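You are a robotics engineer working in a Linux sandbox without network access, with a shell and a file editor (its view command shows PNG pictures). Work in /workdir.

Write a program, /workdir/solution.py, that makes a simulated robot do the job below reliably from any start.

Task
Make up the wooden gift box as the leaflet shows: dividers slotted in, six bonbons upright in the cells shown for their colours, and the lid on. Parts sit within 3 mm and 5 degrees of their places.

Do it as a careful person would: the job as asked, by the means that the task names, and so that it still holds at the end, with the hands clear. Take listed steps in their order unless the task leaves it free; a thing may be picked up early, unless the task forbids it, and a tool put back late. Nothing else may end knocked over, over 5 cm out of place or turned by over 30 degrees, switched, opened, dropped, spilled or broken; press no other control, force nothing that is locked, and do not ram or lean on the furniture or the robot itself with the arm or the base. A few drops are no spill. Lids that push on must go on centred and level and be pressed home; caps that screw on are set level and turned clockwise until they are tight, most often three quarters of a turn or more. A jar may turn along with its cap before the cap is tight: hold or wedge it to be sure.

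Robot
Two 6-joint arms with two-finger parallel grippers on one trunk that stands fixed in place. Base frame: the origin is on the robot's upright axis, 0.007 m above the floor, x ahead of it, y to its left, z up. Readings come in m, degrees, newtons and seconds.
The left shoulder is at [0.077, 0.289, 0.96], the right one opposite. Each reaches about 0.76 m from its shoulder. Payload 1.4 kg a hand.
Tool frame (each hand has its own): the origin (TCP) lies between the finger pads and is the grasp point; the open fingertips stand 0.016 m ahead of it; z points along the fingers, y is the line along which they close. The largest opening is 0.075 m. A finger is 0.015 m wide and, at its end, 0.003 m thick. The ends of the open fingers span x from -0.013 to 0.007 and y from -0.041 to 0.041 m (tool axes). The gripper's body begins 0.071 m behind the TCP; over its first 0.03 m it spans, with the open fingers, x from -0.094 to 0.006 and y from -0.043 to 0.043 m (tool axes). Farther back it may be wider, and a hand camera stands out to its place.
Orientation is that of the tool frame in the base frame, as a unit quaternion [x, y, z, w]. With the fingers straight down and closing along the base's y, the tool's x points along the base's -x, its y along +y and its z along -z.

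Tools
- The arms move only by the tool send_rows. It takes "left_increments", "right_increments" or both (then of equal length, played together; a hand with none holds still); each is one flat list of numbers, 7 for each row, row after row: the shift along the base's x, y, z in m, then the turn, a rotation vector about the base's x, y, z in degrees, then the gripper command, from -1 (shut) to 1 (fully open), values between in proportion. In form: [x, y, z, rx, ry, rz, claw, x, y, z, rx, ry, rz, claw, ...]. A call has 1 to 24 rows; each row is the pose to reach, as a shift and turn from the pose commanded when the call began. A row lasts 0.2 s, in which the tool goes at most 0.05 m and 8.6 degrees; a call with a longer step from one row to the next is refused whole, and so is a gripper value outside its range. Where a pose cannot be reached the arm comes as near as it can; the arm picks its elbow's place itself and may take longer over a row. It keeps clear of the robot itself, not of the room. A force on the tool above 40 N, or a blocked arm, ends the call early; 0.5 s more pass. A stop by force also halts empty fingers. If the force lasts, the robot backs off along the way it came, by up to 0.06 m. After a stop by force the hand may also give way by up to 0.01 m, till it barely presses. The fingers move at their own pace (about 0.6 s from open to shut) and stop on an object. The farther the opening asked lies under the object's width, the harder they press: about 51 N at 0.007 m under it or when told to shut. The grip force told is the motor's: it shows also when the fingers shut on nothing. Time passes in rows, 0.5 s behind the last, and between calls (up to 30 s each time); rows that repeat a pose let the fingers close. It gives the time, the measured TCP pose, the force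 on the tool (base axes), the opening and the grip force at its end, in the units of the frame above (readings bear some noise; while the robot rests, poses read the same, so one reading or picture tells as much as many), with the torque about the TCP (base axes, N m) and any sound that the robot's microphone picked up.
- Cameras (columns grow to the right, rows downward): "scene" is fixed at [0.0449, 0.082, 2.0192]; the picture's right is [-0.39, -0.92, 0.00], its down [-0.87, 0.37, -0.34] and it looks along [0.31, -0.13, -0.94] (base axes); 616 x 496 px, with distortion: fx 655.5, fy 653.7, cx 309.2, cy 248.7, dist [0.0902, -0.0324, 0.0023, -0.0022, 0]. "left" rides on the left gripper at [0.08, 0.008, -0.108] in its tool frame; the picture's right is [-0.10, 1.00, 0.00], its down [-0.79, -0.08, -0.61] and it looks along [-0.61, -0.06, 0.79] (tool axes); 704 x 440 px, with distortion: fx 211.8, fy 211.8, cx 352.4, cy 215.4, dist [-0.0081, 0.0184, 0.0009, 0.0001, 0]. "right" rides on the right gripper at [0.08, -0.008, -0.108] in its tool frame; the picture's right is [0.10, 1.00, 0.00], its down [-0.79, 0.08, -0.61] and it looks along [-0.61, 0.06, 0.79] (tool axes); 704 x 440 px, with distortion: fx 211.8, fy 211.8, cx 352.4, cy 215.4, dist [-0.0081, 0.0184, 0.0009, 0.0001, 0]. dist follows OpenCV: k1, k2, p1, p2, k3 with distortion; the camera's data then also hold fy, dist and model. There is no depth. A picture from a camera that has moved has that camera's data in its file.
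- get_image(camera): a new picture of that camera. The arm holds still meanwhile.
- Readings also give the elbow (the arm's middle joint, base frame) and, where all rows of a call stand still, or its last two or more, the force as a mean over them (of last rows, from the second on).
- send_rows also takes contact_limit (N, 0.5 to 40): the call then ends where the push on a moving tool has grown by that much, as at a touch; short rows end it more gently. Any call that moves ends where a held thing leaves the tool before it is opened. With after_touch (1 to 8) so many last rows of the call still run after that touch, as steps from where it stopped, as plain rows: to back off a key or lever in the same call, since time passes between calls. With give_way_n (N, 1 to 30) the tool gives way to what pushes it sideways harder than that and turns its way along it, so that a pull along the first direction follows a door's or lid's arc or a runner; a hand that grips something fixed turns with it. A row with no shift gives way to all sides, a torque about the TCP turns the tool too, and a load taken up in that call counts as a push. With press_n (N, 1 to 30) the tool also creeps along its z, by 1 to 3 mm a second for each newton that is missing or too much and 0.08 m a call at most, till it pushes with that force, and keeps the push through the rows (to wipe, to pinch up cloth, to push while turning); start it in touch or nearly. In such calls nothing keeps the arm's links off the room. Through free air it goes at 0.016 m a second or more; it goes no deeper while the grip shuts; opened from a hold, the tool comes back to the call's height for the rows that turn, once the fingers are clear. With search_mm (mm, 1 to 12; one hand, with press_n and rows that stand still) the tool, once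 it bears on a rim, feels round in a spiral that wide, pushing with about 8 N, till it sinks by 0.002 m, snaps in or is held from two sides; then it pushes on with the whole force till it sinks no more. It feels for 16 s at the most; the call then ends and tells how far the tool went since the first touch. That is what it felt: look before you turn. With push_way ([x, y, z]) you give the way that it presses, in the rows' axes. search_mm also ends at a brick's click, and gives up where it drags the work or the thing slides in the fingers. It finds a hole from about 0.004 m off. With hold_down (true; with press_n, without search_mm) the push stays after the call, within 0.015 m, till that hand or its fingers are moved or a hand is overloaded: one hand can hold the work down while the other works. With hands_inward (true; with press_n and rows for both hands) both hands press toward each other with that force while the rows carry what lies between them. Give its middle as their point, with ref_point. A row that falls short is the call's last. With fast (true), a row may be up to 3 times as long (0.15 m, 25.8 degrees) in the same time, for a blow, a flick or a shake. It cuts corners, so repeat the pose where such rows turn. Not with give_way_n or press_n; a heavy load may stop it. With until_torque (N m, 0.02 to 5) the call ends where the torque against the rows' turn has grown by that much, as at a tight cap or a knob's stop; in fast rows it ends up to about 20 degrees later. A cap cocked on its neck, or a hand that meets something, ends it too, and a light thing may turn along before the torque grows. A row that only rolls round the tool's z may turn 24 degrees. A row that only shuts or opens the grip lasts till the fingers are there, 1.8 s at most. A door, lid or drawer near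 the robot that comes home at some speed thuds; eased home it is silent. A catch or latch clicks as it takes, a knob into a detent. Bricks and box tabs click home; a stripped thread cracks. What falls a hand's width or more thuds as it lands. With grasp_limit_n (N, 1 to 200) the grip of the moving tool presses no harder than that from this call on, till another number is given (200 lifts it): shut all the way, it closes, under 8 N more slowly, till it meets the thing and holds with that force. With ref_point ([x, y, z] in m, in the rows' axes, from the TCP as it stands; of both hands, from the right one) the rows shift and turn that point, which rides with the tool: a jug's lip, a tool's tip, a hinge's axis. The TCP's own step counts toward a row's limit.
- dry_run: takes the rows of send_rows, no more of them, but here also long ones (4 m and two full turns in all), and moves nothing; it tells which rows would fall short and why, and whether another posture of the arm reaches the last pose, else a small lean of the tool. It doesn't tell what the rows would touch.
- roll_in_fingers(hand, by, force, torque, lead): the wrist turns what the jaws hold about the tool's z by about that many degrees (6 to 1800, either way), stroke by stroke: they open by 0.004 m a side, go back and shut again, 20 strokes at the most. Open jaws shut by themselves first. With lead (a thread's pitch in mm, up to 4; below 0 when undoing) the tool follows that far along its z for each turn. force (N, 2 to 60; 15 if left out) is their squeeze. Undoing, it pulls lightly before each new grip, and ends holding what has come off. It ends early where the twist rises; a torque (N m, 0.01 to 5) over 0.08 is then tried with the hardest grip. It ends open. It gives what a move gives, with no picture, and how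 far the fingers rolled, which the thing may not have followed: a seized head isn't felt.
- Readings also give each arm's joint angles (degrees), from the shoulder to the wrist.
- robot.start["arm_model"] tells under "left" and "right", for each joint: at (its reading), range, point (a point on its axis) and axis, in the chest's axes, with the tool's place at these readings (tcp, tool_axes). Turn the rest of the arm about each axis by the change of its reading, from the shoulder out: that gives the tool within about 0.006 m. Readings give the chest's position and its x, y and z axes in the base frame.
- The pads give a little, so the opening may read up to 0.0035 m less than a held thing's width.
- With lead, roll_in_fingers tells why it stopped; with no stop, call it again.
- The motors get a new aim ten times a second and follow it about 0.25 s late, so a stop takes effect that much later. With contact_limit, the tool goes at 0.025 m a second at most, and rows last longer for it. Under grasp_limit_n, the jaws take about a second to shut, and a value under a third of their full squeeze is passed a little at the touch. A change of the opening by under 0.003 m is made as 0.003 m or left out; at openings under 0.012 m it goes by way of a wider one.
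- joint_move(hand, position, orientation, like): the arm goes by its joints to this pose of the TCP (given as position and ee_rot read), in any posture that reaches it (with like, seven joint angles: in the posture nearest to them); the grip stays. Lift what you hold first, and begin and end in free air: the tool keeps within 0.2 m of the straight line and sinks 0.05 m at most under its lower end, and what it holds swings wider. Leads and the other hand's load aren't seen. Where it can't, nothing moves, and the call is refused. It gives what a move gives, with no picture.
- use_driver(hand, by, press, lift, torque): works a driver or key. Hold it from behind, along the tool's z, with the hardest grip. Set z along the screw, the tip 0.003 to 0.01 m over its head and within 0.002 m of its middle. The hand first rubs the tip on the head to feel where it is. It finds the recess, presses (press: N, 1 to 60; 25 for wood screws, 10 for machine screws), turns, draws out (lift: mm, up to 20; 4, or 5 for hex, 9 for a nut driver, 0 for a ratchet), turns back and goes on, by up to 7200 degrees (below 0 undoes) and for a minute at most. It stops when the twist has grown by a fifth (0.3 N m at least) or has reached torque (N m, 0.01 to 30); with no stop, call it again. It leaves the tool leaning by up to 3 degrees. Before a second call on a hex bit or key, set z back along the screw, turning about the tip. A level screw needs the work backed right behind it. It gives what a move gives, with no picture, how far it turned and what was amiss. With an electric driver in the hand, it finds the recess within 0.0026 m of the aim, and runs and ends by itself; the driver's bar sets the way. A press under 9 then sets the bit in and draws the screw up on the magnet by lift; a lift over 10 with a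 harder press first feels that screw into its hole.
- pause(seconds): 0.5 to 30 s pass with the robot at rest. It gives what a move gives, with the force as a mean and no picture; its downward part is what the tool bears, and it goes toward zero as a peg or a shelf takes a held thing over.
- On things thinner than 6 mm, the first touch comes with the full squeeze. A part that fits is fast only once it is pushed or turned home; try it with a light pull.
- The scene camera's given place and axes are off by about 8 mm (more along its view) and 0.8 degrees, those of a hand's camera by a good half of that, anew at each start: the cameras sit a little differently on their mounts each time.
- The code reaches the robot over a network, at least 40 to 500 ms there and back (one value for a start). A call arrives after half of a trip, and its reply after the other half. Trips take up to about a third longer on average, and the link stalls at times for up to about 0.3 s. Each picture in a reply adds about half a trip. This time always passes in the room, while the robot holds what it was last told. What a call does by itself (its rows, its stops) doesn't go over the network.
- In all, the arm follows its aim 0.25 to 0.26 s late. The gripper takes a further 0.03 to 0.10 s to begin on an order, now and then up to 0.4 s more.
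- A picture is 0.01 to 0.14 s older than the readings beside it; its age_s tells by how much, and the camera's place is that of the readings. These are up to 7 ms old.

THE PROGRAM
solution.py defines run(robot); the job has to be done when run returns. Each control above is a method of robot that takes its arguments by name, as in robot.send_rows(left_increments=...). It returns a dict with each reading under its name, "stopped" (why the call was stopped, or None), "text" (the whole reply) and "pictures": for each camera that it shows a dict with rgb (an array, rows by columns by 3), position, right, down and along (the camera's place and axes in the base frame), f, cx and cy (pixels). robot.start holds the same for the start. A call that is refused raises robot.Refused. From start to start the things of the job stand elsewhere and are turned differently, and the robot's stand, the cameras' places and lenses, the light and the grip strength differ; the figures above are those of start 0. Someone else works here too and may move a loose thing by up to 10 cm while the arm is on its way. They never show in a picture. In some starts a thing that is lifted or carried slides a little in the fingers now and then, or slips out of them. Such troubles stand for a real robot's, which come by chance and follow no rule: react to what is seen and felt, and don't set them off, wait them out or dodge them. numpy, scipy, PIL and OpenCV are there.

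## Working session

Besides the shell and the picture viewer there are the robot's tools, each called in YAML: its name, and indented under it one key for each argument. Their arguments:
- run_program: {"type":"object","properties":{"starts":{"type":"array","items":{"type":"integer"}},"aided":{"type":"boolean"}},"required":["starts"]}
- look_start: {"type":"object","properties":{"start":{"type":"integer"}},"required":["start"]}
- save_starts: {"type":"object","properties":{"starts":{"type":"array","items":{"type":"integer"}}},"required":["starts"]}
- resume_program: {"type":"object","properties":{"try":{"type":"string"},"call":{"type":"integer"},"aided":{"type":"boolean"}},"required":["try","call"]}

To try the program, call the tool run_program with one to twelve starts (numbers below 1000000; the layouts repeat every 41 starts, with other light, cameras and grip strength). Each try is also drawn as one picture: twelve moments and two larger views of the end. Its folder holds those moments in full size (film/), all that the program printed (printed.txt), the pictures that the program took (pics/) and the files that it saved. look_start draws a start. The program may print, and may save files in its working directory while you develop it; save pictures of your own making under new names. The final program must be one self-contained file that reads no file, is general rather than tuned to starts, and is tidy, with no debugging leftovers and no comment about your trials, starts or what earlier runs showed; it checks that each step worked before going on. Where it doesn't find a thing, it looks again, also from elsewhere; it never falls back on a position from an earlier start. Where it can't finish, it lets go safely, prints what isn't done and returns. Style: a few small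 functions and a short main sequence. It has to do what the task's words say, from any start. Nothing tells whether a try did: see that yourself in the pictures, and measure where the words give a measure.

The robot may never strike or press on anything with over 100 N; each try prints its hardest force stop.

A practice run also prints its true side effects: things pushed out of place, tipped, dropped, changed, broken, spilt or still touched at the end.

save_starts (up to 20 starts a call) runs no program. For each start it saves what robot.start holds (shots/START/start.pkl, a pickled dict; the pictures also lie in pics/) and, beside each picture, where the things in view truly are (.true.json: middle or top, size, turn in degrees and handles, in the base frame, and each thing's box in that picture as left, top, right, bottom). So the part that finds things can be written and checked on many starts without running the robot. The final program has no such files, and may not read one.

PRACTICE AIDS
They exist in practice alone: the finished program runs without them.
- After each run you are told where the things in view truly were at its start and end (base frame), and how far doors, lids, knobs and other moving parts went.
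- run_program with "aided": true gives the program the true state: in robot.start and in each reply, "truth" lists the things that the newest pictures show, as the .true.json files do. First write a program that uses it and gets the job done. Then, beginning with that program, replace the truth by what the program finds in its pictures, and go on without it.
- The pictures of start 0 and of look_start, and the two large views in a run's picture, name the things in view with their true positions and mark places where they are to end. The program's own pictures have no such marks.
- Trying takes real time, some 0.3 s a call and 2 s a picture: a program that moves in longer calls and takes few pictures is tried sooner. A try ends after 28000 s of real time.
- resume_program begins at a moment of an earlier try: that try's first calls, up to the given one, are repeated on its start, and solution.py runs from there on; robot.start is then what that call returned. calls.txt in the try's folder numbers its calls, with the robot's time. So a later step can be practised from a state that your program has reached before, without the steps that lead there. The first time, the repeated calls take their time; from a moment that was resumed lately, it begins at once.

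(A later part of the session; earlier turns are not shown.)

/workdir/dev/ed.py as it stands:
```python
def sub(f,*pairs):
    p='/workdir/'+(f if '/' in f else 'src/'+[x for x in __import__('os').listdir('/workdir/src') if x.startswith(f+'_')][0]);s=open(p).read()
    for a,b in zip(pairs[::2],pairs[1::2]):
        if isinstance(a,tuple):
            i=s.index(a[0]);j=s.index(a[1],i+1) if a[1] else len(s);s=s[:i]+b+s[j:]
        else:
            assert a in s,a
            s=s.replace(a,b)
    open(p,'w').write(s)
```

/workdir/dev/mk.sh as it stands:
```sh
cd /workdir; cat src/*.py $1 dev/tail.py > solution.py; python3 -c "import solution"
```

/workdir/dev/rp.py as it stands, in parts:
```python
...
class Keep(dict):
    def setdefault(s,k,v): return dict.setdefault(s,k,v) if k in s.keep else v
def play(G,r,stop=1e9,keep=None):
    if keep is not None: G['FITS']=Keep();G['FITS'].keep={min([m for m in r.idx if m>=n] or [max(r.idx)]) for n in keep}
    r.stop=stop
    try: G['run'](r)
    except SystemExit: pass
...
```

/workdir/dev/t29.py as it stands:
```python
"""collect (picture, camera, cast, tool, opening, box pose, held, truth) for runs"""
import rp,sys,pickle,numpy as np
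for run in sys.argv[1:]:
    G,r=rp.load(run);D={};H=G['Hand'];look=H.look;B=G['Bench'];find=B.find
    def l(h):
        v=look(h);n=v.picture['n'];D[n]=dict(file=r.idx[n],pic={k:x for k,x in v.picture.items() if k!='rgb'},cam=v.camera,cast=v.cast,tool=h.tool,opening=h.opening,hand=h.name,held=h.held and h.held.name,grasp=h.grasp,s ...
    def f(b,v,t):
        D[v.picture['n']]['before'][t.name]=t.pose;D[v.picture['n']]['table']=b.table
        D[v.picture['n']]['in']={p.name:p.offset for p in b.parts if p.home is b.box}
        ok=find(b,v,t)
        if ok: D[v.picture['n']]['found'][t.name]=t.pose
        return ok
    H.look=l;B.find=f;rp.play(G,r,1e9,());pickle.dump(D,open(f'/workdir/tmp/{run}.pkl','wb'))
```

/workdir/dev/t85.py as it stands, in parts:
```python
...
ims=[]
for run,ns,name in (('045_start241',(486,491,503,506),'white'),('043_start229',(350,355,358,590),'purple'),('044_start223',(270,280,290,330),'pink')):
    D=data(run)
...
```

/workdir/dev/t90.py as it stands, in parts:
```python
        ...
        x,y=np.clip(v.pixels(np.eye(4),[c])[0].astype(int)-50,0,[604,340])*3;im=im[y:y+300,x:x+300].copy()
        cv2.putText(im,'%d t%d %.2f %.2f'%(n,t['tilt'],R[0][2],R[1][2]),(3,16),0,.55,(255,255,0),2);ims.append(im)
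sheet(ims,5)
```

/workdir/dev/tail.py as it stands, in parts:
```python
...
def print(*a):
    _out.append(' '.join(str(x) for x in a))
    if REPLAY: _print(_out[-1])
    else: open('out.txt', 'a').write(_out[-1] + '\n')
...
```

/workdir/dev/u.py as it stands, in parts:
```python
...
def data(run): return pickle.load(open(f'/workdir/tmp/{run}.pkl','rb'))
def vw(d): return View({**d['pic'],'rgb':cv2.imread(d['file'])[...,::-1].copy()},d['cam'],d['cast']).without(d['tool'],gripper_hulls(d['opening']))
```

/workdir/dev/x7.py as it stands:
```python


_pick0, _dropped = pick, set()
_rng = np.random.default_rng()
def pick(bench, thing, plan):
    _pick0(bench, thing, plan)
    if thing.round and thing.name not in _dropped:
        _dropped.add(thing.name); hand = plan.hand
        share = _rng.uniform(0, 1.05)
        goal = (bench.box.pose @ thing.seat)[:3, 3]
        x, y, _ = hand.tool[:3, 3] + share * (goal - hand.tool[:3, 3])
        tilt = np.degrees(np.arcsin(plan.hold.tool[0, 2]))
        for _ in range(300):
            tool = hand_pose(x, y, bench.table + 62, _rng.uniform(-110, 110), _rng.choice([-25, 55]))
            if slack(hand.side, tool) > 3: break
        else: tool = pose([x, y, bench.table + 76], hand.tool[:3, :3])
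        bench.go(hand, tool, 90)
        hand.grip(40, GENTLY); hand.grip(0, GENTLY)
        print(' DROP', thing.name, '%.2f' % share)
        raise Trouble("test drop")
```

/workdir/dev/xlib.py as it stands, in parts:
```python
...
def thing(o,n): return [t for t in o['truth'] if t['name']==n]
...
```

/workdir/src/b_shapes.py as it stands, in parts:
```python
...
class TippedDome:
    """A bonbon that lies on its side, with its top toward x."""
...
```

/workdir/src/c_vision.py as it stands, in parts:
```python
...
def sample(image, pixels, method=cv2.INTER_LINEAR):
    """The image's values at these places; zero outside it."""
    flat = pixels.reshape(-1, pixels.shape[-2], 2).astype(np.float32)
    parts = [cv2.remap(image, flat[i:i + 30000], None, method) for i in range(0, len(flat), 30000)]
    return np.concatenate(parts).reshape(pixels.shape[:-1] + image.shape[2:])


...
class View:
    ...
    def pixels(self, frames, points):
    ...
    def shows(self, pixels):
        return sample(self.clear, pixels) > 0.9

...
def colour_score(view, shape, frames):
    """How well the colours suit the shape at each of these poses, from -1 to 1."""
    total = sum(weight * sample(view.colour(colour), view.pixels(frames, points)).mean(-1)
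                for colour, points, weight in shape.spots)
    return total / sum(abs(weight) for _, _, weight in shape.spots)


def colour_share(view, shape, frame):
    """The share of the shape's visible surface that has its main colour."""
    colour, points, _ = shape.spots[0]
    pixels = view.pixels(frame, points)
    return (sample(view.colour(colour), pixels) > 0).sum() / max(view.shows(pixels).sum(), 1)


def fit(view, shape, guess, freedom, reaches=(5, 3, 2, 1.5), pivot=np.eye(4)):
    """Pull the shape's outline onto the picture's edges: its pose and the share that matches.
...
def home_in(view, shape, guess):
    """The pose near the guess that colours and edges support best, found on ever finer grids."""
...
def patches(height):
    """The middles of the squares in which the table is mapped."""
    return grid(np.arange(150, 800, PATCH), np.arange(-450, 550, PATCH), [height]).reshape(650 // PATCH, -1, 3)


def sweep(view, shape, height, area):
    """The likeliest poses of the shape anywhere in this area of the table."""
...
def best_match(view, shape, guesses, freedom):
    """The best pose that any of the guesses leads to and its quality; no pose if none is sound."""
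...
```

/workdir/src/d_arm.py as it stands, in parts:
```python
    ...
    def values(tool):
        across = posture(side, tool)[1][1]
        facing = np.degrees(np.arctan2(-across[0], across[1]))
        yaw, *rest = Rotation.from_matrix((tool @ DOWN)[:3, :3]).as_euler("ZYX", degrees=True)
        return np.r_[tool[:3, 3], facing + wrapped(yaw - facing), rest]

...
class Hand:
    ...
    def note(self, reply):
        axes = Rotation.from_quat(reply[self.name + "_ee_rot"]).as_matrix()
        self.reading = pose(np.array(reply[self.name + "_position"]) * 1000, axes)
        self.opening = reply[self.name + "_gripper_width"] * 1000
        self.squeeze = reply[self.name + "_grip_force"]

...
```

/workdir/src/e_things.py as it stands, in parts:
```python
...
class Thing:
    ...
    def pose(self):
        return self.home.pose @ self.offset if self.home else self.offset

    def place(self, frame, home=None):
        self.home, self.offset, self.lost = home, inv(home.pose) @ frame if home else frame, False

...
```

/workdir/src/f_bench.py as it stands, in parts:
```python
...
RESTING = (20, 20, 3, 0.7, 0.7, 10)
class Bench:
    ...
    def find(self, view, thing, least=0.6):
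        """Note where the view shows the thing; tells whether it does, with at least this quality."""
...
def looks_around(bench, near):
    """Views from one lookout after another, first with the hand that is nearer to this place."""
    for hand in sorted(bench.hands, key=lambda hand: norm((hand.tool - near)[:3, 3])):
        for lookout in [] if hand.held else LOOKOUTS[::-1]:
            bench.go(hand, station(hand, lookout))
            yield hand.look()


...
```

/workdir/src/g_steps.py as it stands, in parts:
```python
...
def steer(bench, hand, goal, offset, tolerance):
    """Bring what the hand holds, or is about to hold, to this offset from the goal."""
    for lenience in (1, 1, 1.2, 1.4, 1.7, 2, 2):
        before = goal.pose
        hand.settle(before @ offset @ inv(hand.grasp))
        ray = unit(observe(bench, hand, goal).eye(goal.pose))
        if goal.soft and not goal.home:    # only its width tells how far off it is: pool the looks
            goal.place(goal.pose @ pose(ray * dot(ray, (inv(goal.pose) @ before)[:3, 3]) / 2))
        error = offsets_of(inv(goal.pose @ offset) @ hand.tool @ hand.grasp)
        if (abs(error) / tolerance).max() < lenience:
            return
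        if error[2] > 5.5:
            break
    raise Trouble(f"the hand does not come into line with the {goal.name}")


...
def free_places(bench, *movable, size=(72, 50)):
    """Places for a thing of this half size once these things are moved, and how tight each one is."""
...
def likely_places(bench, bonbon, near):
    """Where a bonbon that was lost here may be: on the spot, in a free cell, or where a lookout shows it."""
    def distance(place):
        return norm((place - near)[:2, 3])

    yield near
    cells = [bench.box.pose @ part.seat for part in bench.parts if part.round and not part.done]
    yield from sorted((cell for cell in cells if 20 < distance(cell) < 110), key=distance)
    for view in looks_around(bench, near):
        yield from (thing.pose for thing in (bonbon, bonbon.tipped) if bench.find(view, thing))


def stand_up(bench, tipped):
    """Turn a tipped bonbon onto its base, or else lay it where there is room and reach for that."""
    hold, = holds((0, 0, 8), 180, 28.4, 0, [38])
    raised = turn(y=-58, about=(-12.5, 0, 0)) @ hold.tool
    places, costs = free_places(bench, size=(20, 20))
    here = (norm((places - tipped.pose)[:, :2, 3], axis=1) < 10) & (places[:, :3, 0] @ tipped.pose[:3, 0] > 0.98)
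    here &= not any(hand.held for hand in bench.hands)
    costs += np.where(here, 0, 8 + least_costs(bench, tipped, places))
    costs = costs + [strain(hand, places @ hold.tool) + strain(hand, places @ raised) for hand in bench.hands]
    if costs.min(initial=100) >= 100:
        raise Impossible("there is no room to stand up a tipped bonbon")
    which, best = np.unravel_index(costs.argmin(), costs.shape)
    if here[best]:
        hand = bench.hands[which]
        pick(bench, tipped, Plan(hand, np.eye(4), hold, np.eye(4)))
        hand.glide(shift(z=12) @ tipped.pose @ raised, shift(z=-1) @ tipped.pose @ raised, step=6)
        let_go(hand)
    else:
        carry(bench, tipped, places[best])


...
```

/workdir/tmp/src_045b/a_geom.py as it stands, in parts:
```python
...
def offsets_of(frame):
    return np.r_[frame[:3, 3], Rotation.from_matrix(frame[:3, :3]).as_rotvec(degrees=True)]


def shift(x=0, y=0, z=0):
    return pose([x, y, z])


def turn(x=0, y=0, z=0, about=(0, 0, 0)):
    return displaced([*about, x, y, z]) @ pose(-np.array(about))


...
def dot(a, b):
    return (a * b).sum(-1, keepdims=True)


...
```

View /workdir/tmp/a.png

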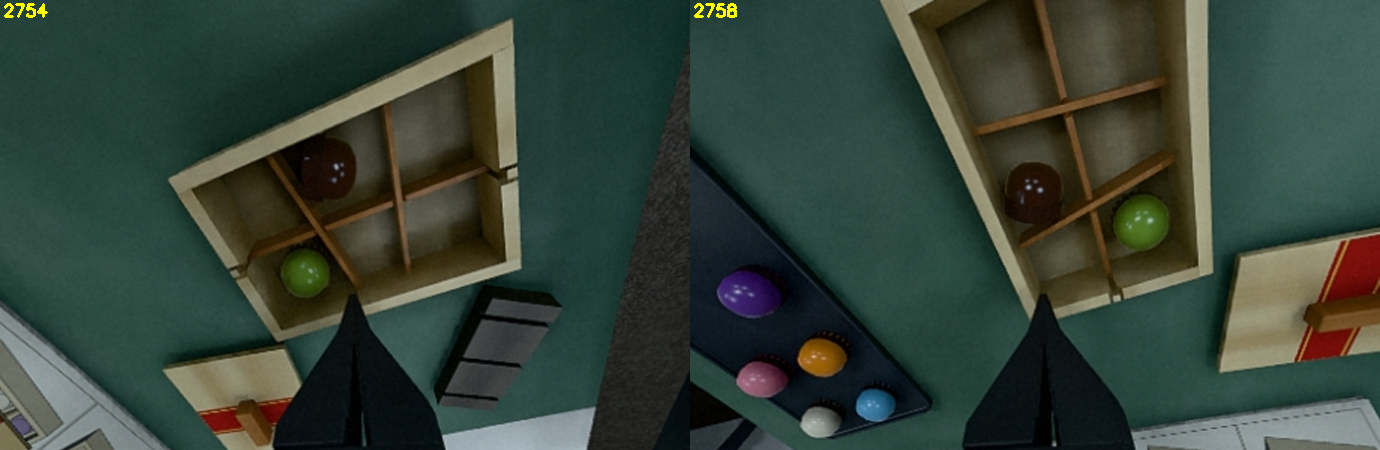

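```bash
cd /workdir/dev; python3 - <<'E'
from ed import sub
sub('dev/t29.py',"H.look=l;B.find=f;rp.play(G,r,1e9,());pickle.dump","""HS={}
    def l2(h): HS[h.name]=h;return l(h)
    H.look=l2;B.find=f;rp.play(G,r,1e9,())
    for n in [n for n in r.idx if n not in D]:
        h=HS[r.log[n-1][1]['camera']];h.note([x[2] for x in r.log[:n] if x[0]=='send_rows'][-1]);h.held=None;r.n=n-1;l(h);D[n]['table']=[d['table'] for d in D.values() if 'table' in d][0]
    pickle.dump""")
sub('dev/x7.py','_rng = np.random.default_rng()\n','',"_dropped.add(thing.name); hand = plan.hand","_dropped.add(thing.name); hand = plan.hand; _rng = np.random.default_rng(int(hand.reading[0, 3] * 10) + REC.n)")
E
python3 t29.py 047_start238 047_start242 & python3 t29.py 047_start235; wait; python3 t90.py 047_start238:pink:283,249 047_start235:purple:551,554,556 047_start242:green:153,156,158,166,172
```

```text
(no output)
```

View /workdir/tmp/a.png

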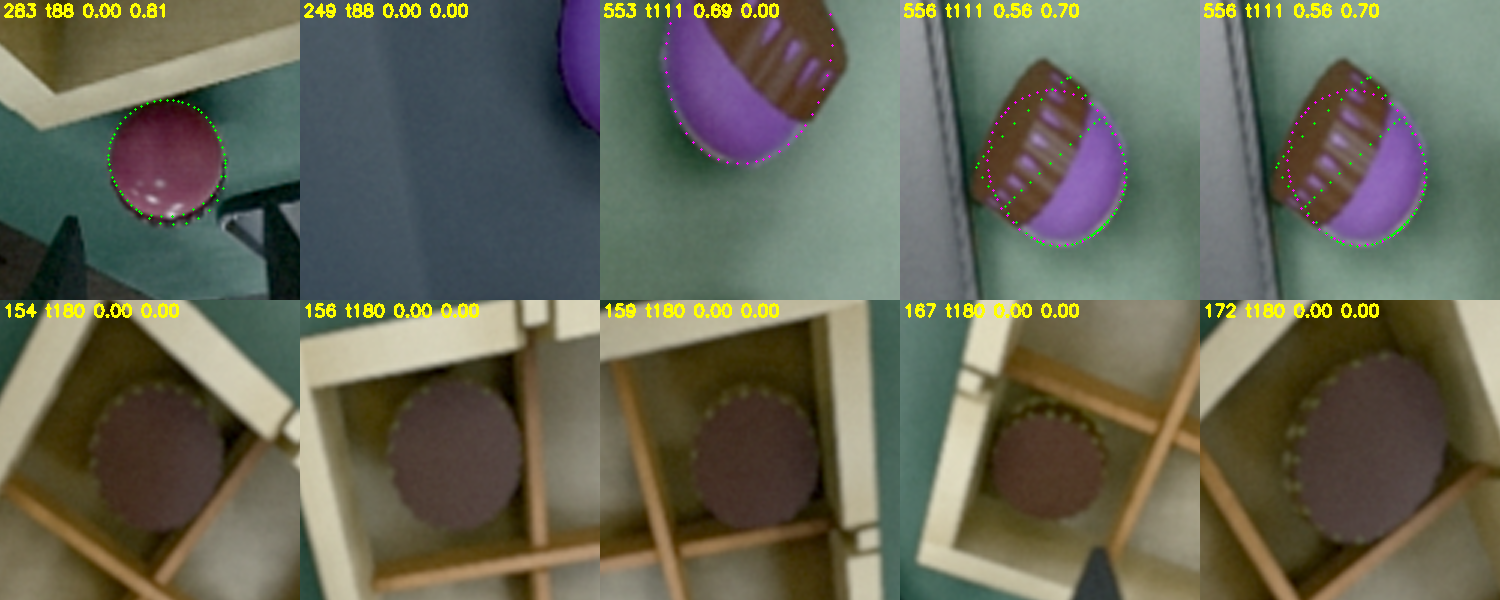

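```bash
cd /workdir/dev; cat > t91.py <<'E'
from u import *
D=data('047_start238');s=TippedDome('pink')
for n in (283,296):
    n=min(m for m in D if m>=n);v=vw(D[n]);g=shift(262,41,738)@turn(z=73)
    for G in (g,home_in(v,s,g)):
        F,q=fit(v,s,G,RESTING);print(n,offsets_of(inv(g)@F),'%.2f %.2f'%(q,colour_share(v,s,F)))
    print(sample(v.tones,v.pixels(F,s.spots[0][1])).mean(0).round(2).tolist())
R={}
for run in ('047_start238','047_start235','047_start242','045_start241','044_start230','040_start211'):
    D=data(run);bx=[m for m in D if 'box' in D[m]['found']]
    for n,d in list(D.items()):
        if d['held'] or n<100 or n%3 or d['tool'][2,3]<D[bx[0]]['table']+55: continue
        v=vw(d);area=np.uint8(norm(patches(0)[...,:2]-d['tool'][:2,3],axis=-1)<170)
        for c in ("green","brown","pink","orange","white","purple"):
            T=[np.array(t['centre'][:2])*1e3 for t in d['truth'] if c in t['name']];s=TippedDome(c)
            for g in sweep(v,s,D[bx[0]]['table'],area):
                F,q=best_match(v,s,[g],RESTING)
                if F is not None and not(T and norm(F[:2,3]-T[0])<35): R.setdefault(c,[]).append(round(float(q),2))
        R['n']=R.get('n',[])+[0]
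for c in R: print(c,len(R[c]),sorted(R[c])[::-1][:12] if c!='n' else '')
E
timeout 550 python3 t91.py
```

```text
283 [-3.1 -0.8  0.8  0.  -0.4  3. ] 0.85 0.75
283 [-1.6 -0.9  1.7  0.  -0.2  9.2] 0.81 0.75
[0.2199999988079071, 1.0199999809265137, -0.36000001430511475]
297 [-2.5 -0.9  0.8  0.  -0.2  6.8] 0.54 0.62
297 [-4.1 -1.3  0.8  0.  -0.3  3.5] 0.82 0.75
[0.1599999964237213, 1.0099999904632568, -0.36000001430511475]
n 109 
brown 13 [0.79, 0.77, 0.68, 0.67, 0.66, 0.65, 0.61, 0.59, 0.59, 0.58, 0.57, 0.56]
orange 7 [0.68, 0.67, 0.65, 0.6, 0.58, 0.56, 0.56]
purple 2 [0.63, 0.61]
white 2 [0.65, 0.57]
```

```bash
cd /workdir/dev; ./s 047_start238 279 288;  ./s 047_start235 365 392; python3 t90.py 047_start238:pink:284,298 047_start235:orange:372,375,378
```

```text
 SEEK #279 pi [262 39] ('ti', [262, 40, 73], '') ['0.63', '0.92'] ('T', [256, 36, 757], 88)
 PICK #279 tipped bonbon left at [262.6 40.8 738.5] tilt -38 yaw -106 to yaw -178 roll 0
 #283 tipped bonbon [3.4 -0.4 22.6 0.1 -0.3 -1.9] q 0.86 F [0 0 2] z 1.3
Trying again: the tipped bonbon is not where it was
 BACK #286
 SEEK #365 or [250 -38] ('ti', [247, -39, -76], '') ['0.65', '0.91'] ('T', [247, -36, 754], 88)
 PICK #365 tipped bonbon right at [247.7 -39.1 738.3] tilt -38 yaw 103 to yaw -163 roll 0
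 #371 tipped bonbon [2.5 -1.6 25.2 -0.2 -0.5 -1.5] q 0.88 F [-1 0 1] z 2.0
 #374 tipped bonbon [0.6 -1.7 -0.6 -0.0 -0.4 -2.6] q 0.84 F [-2 -1 2] z 1.6
 #376 tipped bonbon [-0.5 1.1 -0.6 -0.1 -0.2 7.6] q 0.94 F [0 0 1] z 2.1
 #378 tipped bonbon [-0.4 0.3 1.1 -0.1 -0.1 3.6] q 0.97 F [0 0 1] z 2.0
 #380 tipped bonbon [0.2 0.6 -0.3 0.1 0.2 2.1] q 0.97 F [1 0 0] z 1.9
 #382 tipped bonbon [0.2 -0.6 0.1 -0.1 0.3 2.4] q 0.93 F [0 -1 2] z 2.0
```

View /workdir/tmp/a.png

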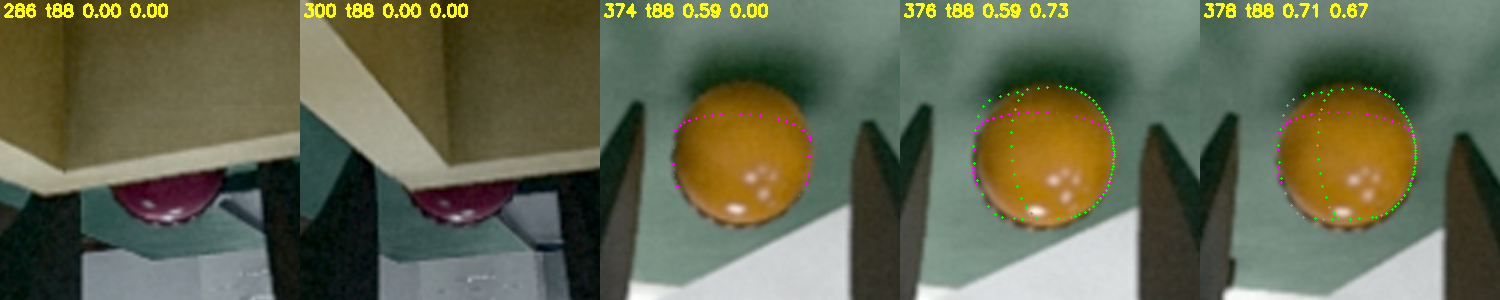

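```bash
cd /workdir/dev; python3 - <<'E'
from ed import sub
sub('g',
'''        if goal.soft and not goal.home:    # only its width tells how far off it is: pool the looks
            goal.place(goal.pose @ pose(ray * dot(ray, (inv(goal.pose) @ before)[:3, 3]) / 2))
''','''        if goal.soft and not goal.home:     # only its width tells how far off it is: pool the looks
            change = (inv(before) @ goal.pose)[:3, 3]
            goal.place(before @ pose(change - ray * dot(ray, change) / 2))
''',
'''or where a lookout shows it."""''','''or where its colour shows."""''',
'''    for view in looks_around(bench, near):
        yield from (thing.pose for thing in (bonbon, bonbon.tipped) if bench.find(view, thing))
''','''    places = pose(patches(bench.table)[bench.top > 0])
    votes = sum(np.clip(colour_score(view, bonbon.shape, places) - 0.3, 0, 0.5) for view in looks_around(bench, near))
    for _ in range(3):
        if votes.max() > 0.7:
            yield places[votes.argmax()]
            votes[norm(places - places[votes.argmax()], axis=(1, 2)) < 30] = 0
''',
'''    places, costs = free_places(bench, size=(20, 20))
''','''    places, costs = free_places(bench, size=(50, 15))
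    places = places @ shift(x=-35)
''')
E
sh mk.sh dev/x7.py
```

```text
(no output)
```

run_program:
  starts: [243,244,245,246]
  aided: true

```text
start 243: the program ran to its end; ended at 1117 s after 465 calls; force stops 0; side effects: none; picture: runs/048_start243/film.png
truly, at the start (base frame, m): wooden gift box middle [0.509, 0.053, 0.762], turned -160.0 degrees; long divider middle [0.349, 0.197, 0.763], turned 1.0 degrees; short divider middle [0.35, 0.157, 0.763], turned 1.0 degrees; short divider middle [0.351, 0.117, 0.763], turned 1.0 degrees; brown bonbon middle [0.322, -0.172, 0.759], turned 96.0 degrees; purple bonbon middle [0.379, -0.165, 0.759], turned 96.0 degrees; green bonbon middle [0.386, -0.223, 0.759], turned 96.0 degrees; orange bonbon middle [0.437, -0.159, 0.759], turned 96.0 degrees; pink bonbon middle [0.443, -0.217, 0.759], turned 96.0 degrees; white bonbon middle [0.501, -0.21, 0.759], turned 96.0 degrees; gift box lid middle [0.528, 0.221, 0.756], turned -102.0 degrees; slat rack middle [0.35, 0.157, 0.751], turned -89.0 degrees; yellow bonbon middle [0.328, -0.23, 0.759], turned 96.0 degrees; blue bonbon middle [0.495, -0.152, 0.759], turned 96.0 degrees; bonbon dish middle [0.411, -0.191, 0.746], turned -84.0 degrees
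truly, at the end (base frame, m): wooden gift box middle [0.494, 0.071, 0.762], turned -161.0 degrees; long divider middle [0.494, 0.07, 0.756], turned 19.0 degrees; short divider middle [0.473, 0.063, 0.756], turned -71.0 degrees; short divider middle [0.515, 0.077, 0.756], turned -70.0 degrees; brown bonbon middle [0.363, 0.049, 0.757], turned -60.0 degrees; purple bonbon middle [0.379, -0.165, 0.759], turned 96.0 degrees; green bonbon middle [0.528, 0.105, 0.76], turned 77.0 degrees; orange bonbon middle [0.437, -0.159, 0.759], turned 96.0 degrees; pink bonbon middle [0.443, -0.217, 0.759], turned 96.0 degrees; white bonbon middle [0.501, -0.21, 0.759], turned 96.0 degrees; gift box lid middle [0.528, 0.221, 0.756], turned -102.0 degrees; yellow bonbon middle [0.328, -0.23, 0.759], turned 96.0 degrees; bonbon dish middle [0.411, -0.191, 0.746], turned -84.0 degrees; slat rack middle [0.35, 0.157, 0.751], turned -89.0 degrees; blue bonbon middle [0.495, -0.152, 0.759], turned 96.0 degrees; price rail middle [0.636, 0.526, 0.768], turned 2.0 degrees
place: brown bonbon, pink bonbon, orange bonbon, white bonbon, purple bonbon, lid
END calls 465 pics 138 t 1117.4 cpu 52

start 244: the program ran to its end; ended at 584 s after 225 calls; force stops 0; side effects: none; picture: runs/048_start244/film.png
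truly, at the start (base frame, m): wooden gift box middle [0.498, 0.079, 0.755], turned -25.0 degrees; long divider middle [0.475, 0.323, 0.756], turned -34.0 degrees; short divider middle [0.453, 0.289, 0.756], turned -34.0 degrees; short divider middle [0.431, 0.256, 0.756], turned -34.0 degrees; brown bonbon middle [0.367, -0.102, 0.752], turned 83.0 degrees; purple bonbon middle [0.425, -0.109, 0.752], turned 83.0 degrees; green bonbon middle [0.418, -0.166, 0.752], turned 83.0 degrees; orange bonbon middle [0.482, -0.116, 0.752], turned 83.0 degrees; pink bonbon middle [0.475, -0.173, 0.752], turned 83.0 degrees; white bonbon middle [0.533, -0.18, 0.752], turned 83.0 degrees; gift box lid middle [0.614, 0.287, 0.75], turned -100.0 degrees; slat rack middle [0.453, 0.289, 0.744], turned -124.0 degrees; yellow bonbon middle [0.36, -0.16, 0.752], turned 83.0 degrees; bonbon dish middle [0.45, -0.141, 0.739], turned -97.0 degrees; blue bonbon middle [0.54, -0.123, 0.752], turned 83.0 degrees
truly, at the end (base frame, m): wooden gift box middle [0.379, 0.13, 0.755], turned -88.0 degrees; long divider middle [0.38, 0.13, 0.75], turned -88.0 degrees; short divider middle [0.38, 0.108, 0.749], turned 5.0 degrees; short divider middle [0.379, 0.152, 0.749], turned -7.0 degrees; brown bonbon middle [0.367, -0.102, 0.752], turned 83.0 degrees; purple bonbon middle [0.425, -0.109, 0.752], turned 83.0 degrees; green bonbon middle [0.36, 0.123, 0.754], turned -109.0 degrees; orange bonbon middle [0.482, -0.116, 0.752], turned 83.0 degrees; pink bonbon middle [0.475, -0.173, 0.752], turned 83.0 degrees; white bonbon middle [0.533, -0.18, 0.752], turned 83.0 degrees; gift box lid middle [0.614, 0.287, 0.75], turned -100.0 degrees; slat rack middle [0.456, 0.292, 0.744], turned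 -124.0 degrees; yellow bonbon middle [0.36, -0.16, 0.752], turned 83.0 degrees; bonbon dish middle [0.45, -0.141, 0.739], turned -97.0 degrees; blue bonbon middle [0.54, -0.123, 0.752], turned 83.0 degrees
 bonbon, brown bonbon, pink bonbon, orange bonbon, white bonbon, purple bonbon, lid
END calls 225 pics 81 t 584.2 cpu 38

start 245: the program ran to its end; ended at 645 s after 272 calls; force stops 0; side effects: bonbon dark broken; gift box is still touched; bonbon dark is still touched; picture: runs/048_start245/film.png
truly, at the start (base frame, m): wooden gift box middle [0.533, 0.038, 0.758], turned 178.0 degrees; long divider middle [0.426, 0.208, 0.759], turned 4.0 degrees; short divider middle [0.429, 0.168, 0.759], turned 4.0 degrees; short divider middle [0.432, 0.128, 0.759], turned 4.0 degrees; brown bonbon middle [0.417, -0.206, 0.754], turned 92.0 degrees; purple bonbon middle [0.475, -0.205, 0.754], turned 92.0 degrees; green bonbon middle [0.476, -0.263, 0.754], turned 92.0 degrees; orange bonbon middle [0.533, -0.203, 0.754], turned 92.0 degrees; pink bonbon middle [0.534, -0.261, 0.754], turned 92.0 degrees; white bonbon middle [0.592, -0.26, 0.754], turned 92.0 degrees; gift box lid middle [0.605, 0.238, 0.752], turned -57.0 degrees; yellow bonbon middle [0.418, -0.264, 0.754], turned 92.0 degrees; slat rack middle [0.429, 0.168, 0.747], turned -86.0 degrees; bonbon dish middle [0.505, -0.233, 0.742], turned -88.0 degrees
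truly, at the end (base frame, m): wooden gift box middle [0.362, -0.389, 0.918], turned 3.0 degrees; long divider middle [0.362, -0.388, 0.913], turned -177.0 degrees; short divider middle [0.384, -0.387, 0.91], turned -89.0 degrees; short divider middle [0.34, -0.389, 0.915], turned -75.0 degrees; brown bonbon middle [0.314, -0.422, 0.931], turned -44.0 degrees; purple bonbon middle [0.475, -0.205, 0.754], turned 92.0 degrees; green bonbon middle [0.329, -0.406, 0.917], turned 28.0 degrees; orange bonbon middle [0.533, -0.203, 0.754], turned 92.0 degrees; pink bonbon middle [0.534, -0.261, 0.754], turned 92.0 degrees; white bonbon middle [0.592, -0.26, 0.754], turned 92.0 degrees; gift box lid middle [0.605, 0.238, 0.752], turned -57.0 degrees; yellow bonbon middle [0.418, -0.264, 0.754], turned 92.0 degrees; slat rack middle [0.429, 0.169, 0.747], turned -86.0 degrees; bonbon dish middle [0.505, -0.233, 0.742], turned -88.0 degrees; blue bonbon middle [0.591, -0.202, 0.754], turned 92.0 degrees
n place: brown bonbon, pink bonbon, orange bonbon, white bonbon, purple bonbon, lid
END calls 272 pics 89 t 644.9 cpu 40

start 246: the program ran to its end; ended at 1317 s after 513 calls; force stops 0; side effects: none; picture: runs/048_start246/film.png
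truly, at the start (base frame, m): wooden gift box middle [0.464, -0.067, 0.764], turned 153.0 degrees; long divider middle [0.394, 0.139, 0.765], turned -24.0 degrees; short divider middle [0.378, 0.102, 0.765], turned -24.0 degrees; short divider middle [0.361, 0.066, 0.765], turned -24.0 degrees; brown bonbon middle [0.396, -0.198, 0.76], turned 80.0 degrees; purple bonbon middle [0.454, -0.208, 0.76], turned 80.0 degrees; green bonbon middle [0.444, -0.265, 0.76], turned 80.0 degrees; orange bonbon middle [0.511, -0.218, 0.76], turned 80.0 degrees; pink bonbon middle [0.501, -0.275, 0.76], turned 80.0 degrees; white bonbon middle [0.558, -0.285, 0.76], turned 80.0 degrees; gift box lid middle [0.656, 0.077, 0.758], turned -96.0 degrees; yellow bonbon middle [0.387, -0.256, 0.76], turned 80.0 degrees; slat rack middle [0.378, 0.102, 0.753], turned -114.0 degrees; bonbon dish middle [0.477, -0.242, 0.748], turned -100.0 degrees
truly, at the end (base frame, m): wooden gift box middle [0.383, -0.069, 0.764], turned 153.0 degrees; long divider middle [0.384, -0.069, 0.758], turned -27.0 degrees; short divider middle [0.403, -0.079, 0.758], turned 73.0 degrees; short divider middle [0.364, -0.058, 0.758], turned 52.0 degrees; brown bonbon middle [0.477, 0.151, 0.758], turned 87.0 degrees; purple bonbon middle [0.455, -0.206, 0.76], turned 80.0 degrees; green bonbon middle [0.332, -0.068, 0.761], turned 170.0 degrees; orange bonbon middle [0.512, -0.217, 0.76], turned 80.0 degrees; pink bonbon middle [0.501, -0.274, 0.76], turned 80.0 degrees; white bonbon middle [0.558, -0.284, 0.76], turned 80.0 degrees; gift box lid middle [0.656, 0.077, 0.758], turned -96.0 degrees; yellow bonbon middle [0.387, -0.253, 0.76], turned 80.0 degrees; bonbon dish middle [0.478, -0.24, 0.748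], turned -100.0 degrees; blue bonbon middle [0.569, -0.227, 0.76], turned 80.0 degrees; slat rack middle [0.377, 0.101, 0.753], turned -115.0 degrees
place: brown bonbon, pink bonbon, orange bonbon, white bonbon, purple bonbon, lid
END calls 513 pics 161 t 1316.8 cpu 64
```

```bash
cd /workdir; dev/d 048 | grep -v "PICK.*\(green\|brown\|pink\|orange\|white\|purple\)"
```

```text
== 048_start243
 DROP green 0.97
 SEEK #150 gr 528 67 ti 524 78 107 boxed 0.43 0.79 T 527 92 762 88
 CARRY tipped 524 78 107 325 -54 45
 PICK #150 tipped left at 524 78 738 tilt 8 yaw 18 to yaw -72 roll 8
 SEEK #174 gr 324 -54 ti 326 -52 43 0.57 0.88 T 332 -43 757 88
 PICK #174 tipped left at 326. -52 737. tilt -38 yaw -137 to yaw -162 roll 0
 #190 reach joint 4 at its end 1 is at the shoulder; short by 0.002 m and 5 degrees "left joints all
 SEEK #193 gr 325 -53 gr 309 -69 0 1.00 0.00 T 317 -60 755 0
 PICK #234 short divider left at 513 49 738 tilt 20 yaw -70 to yaw -73 roll 0
 DROP brown 0.13
 SEEK #307 br 336 -152 None 0.59 0.71 T 491 -9 757 88
 SEEK #333 br 490 -20 ti 485 -20 -59 0.52 0.93 T 491 -9 757 88
 CARRY tipped 485 -20 -59 360 37 -149
 PICK #333 tipped right at 485 -20 734 tilt -30 yaw 120 to yaw -162 roll 0
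! tipped is not where it was
 SEEK #345 br 487 -16 ti 483 -24 -56 0.60 0.82 T 491 -9 757 88
 CARRY tipped 483 -24 -56 360 37 -149
 PICK #345 tipped right at 483 -24. 735 tilt -20 yaw 123 to yaw -162 roll -8
 SEEK #372 br 358 39 ti 359 37 -149 0.54 0.88 T 363 49 757 88
 PICK #372 tipped left at 359 37 733. tilt -38 yaw 30 to yaw -162 roll 0
! tipped is not where it was
 SEEK #390 br 371 41 ti 362 36 -62 0.46 0.62 T 363 49 757 88
 PICK #390 tipped right at 362 36 727. tilt -38 yaw 117 to yaw -162 roll 0
! tipped is not where it was
 SEEK #406 br 350 46 ti 361 40 118 0.45 0.71 T 363 49 757 88
 CARRY tipped 361 40 118 350 -7 149
 PICK #406 tipped left at 361 40 737 tilt -10 yaw -62 to yaw -162 roll 0
! tipped is not where it was
 SEEK #422 br 360 32 ti 362 37 -64 0.54 0.62 T 363 49 757 88
 PICK #422 tipped right at 362 37 733 tilt -38 yaw 115 to yaw -162 roll 0
! tipped is not where it was
 SEEK #435 br 354 45 ti 362 42 115 0.48 0.61 T 363 49 757 88
 CARRY tipped 362 42 115 350 -7 149
 PICK #435 tipped left at 362 42. 733 tilt -10 yaw -65 to yaw -162 roll 0
! tipped is not where it was
 SEEK #447 br 360 32 ti 360 36 18 0.57 0.60 T 363 49 757 88
 CARRY tipped 360 36 18 315 -44 45
 PICK #447 tipped left at 360 36 741 tilt -0 yaw -71 to yaw -72 roll 0
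! tipped is not where it was
 SEEK #457 br 359 32 ti 361 41 119 0.48 0.65 T 363 49 757 88
 CARRY tipped 361 41 119 350 -7 149
 PICK #457 tipped left at 361 41 734 tilt -10 yaw -61 to yaw -162 roll 0
! tipped is not where it was
Stopping as a step went wrong too often. Not in place: brown pink bonbon orange bonbon white bonbon 
END calls 465 pics 138 t 1117 cpu 52
== 048_start244
 DROP green 0.82
 SEEK #150 gr 349 100 None 0.45 0.45 T 360 123 754 146
 SEEK #158 gr 350 79 None 0.26 0.29 T 360 123 754 146
 SEEK #167 gr 350 123 None 0.56 0.59 T 360 123 754 146
 SEEK #179 gr 395 79 None 0.33 0.38 T 360 123 754 146
 SEEK #187 gr 395 123 None 0.30 0.41 T 360 123 754 146
 SEEK #195 gr 349 167 None 0.37 0.60 T 360 123 754 146
 SEEK #202 gr 394 168 None 0.43 0.28 T 360 123 754 146
Stopping as the green is nowhere to be seen. Not in place: green bonbon brown bonbon pink bonbon ora
END calls 225 pics 81 t 584 cpu 38
== 048_start245
 DROP green 0.49
 SEEK #162 gr 538 -74 gr 541 -74 0 1.00 0.00 T 552 -76 750 0
 SEEK #162 gr 437 -142 gr 541 -74 0 1.00 0.00 T 552 -76 750 0
 DROP brown 0.75
 SEEK #221 br 390 -35 ti 385 -20 88 boxed 0.62 0.65 T 404 -30 773 34
 CARRY tipped 385 -20 88 394 -134 135
 PICK #221 tipped left at 385 -20 746. tilt -20 yaw -92 to yaw 88 roll 8
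! hand does not come into line with the tipped
 SEEK #236 br 383 -23 ti 384 -32 -91 boxed 0.58 0.61 T 405 -31 773 34
 CARRY tipped 384 -32 -91 410 -127 149
 PICK #236 tipped right at 384 -32 745 tilt -10 yaw 88 to yaw 88 roll -8
! hand does not come into line with the tipped
! box is not where it was
! box is not where it was
! box is not where it was
! box is not where it was
! box is not where it was
! box is not where it was
Stopping as a step went wrong too often. Not in place: brown pink bonbon orange bonbon white bonbon 
END calls 272 pics 89 t 644 cpu 40
== 048_start246
 DROP green 0.86
 SEEK #160 gr 360 -91 None 0.63 0.62 T 337 -71 763 110
 SEEK #168 gr 382 -91 None 0.44 0.70 T 337 -71 763 110
 SEEK #176 gr 343 -70 ti 345 -67 60 boxed 0.62 0.64 T 337 -71 763 110
 CARRY tipped 345 -67 60 490 146 75
 PICK #176 tipped left at 345 -67 752 tilt -8 yaw -29 to yaw 61 roll -8
 SEEK #205 gr 495 146 ti 487 144 84 0.43 0.65 T 479 152 758 111
 PICK #205 tipped left at 487 144 732 tilt -38 yaw -95 to yaw -29 roll 0
! tipped is not where it was
 SEEK #216 gr 487 144 ti 489 144 68 0.63 0.68 T 479 152 758 111
 PICK #216 tipped left at 489 145. 737 tilt -38 yaw -111 to yaw -29 roll 0
! tipped is not where it was
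 SEEK #222 gr 479 132 ti 489 146 80 0.62 0.68 T 479 152 758 111
 PICK #222 tipped left at 489 146. 743 tilt -38 yaw -100 to yaw -29 roll 0
! tipped is not where it was
 SEEK #231 gr 491 151 ti 487 144 89 0.46 0.69 T 479 152 758 111
 PICK #231 tipped left at 487 144 733 tilt -38 yaw -90 to yaw -29 roll 0
! tipped is not where it was
 SEEK #241 gr 490 143 ti 487 144 80 0.72 0.65 T 479 152 758 111
 PICK #241 tipped left at 487 144 732 tilt -38 yaw -99 to yaw -29 roll 0
! tipped is not where it was
 SEEK #254 gr 487 145 ti 489 144 55 0.57 0.72 T 479 152 758 111
 CARRY tipped 489 144 55 490 146 75
 PICK #254 tipped left at 489 144 738 tilt -0 yaw -34 to yaw 61 roll 0
! tipped is not where it was
 SEEK #262 gr 489 144 ti 488 144 75 0.59 0.71 T 479 152 758 111
 PICK #262 tipped left at 488 144 733 tilt -38 yaw -105 to yaw -29 roll 0
! tipped is not where it was
 SEEK #273 gr 487 145 ti 489 144 72 0.59 0.66 T 479 152 758 111
 PICK #273 tipped left at 489 144 735 tilt -38 yaw -107 to yaw -29 roll 0
 SEEK #294 gr 476 108 gr 475 106 0 1.00 0.00 T 466 113 756 0
 SEEK #294 gr 486 145 gr 475 106 0 1.00 0.00 T 466 113 756 0
 PICK #331 short divider right at 375 -59 752. tilt 20 yaw 65 to yaw 60 roll 0
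 DROP brown 0.80
 SEEK #401 br 372 -114 ti 376 -94 -28 boxed 0.62 0.67 T 373 -94 763 88
 CARRY tipped 376 -94 -28 490 146 75
 PICK #401 tipped left at 376 -94 751 tilt -0 yaw -119 to yaw 61 roll 0
! tipped is not where it was
 SEEK #434 br 497 143 ti 492 143 -1 0.78 0.67 T 477 151 758 88
 CARRY tipped 492 143 -1 490 146 75
 PICK #434 tipped left at 493. 143 749 tilt -0 yaw -91 to yaw 62 roll 0
! tipped is not where it was
 SEEK #440 br 492 143 ti 492 143 -1 0.78 0.62 T 477 151 758 88
 CARRY tipped 492 143 -1 490 146 75
 PICK #440 tipped left at 492 143 748 tilt -0 yaw -91 to yaw 62 roll 0
! tipped is not where it was
 SEEK #451 br 492 143 None 0.64 0.59 T 477 151 758 88
 SEEK #478 br 490 145 ti 490 142 -92 0.53 0.62 T 477 151 758 88
 CARRY tipped 490 142 -92 509 213 -105
 PICK #478 tipped left at 490 142. 739 tilt 0 yaw -3 to yaw -118 roll 0
! tipped is not where it was
 SEEK #486 br 495 145 ti 490 145 83 0.55 0.65 T 477 151 758 88
 PICK #486 tipped left at 490 145 744 tilt -38 yaw -97 to yaw -28 roll 0
! tipped is not where it was
 SEEK #492 br 491 153 ti 492 141 -4 0.76 0.63 T 477 151 758 88
 CARRY tipped 492 141 -4 490 146 75
 PICK #492 tipped left at 492 141 734 tilt -0 yaw -94 to yaw 62 roll 0
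! tipped is not where it was
 SEEK #498 br 488 144 ti 488 144 82 0.54 0.69 T 477 151 758 88
 PICK #498 tipped left at 488 144 732 tilt -38 yaw -98 to yaw -28 roll 0
! tipped is not where it was
 SEEK #504 br 490 146 ti 494 142 -20 0.52 0.71 T 477 151 758 88
 CARRY tipped 494 142 -20 509 213 -105
 PICK #504 tipped left at 494 142 746 tilt 0 yaw 70 to yaw -118 roll 0
! tipped is not where it was
Stopping as a step went wrong too often. Not in place: brown pink bonbon orange bonbon white bonbon 
END calls 513 pics 161 t 1316 cpu 64
```

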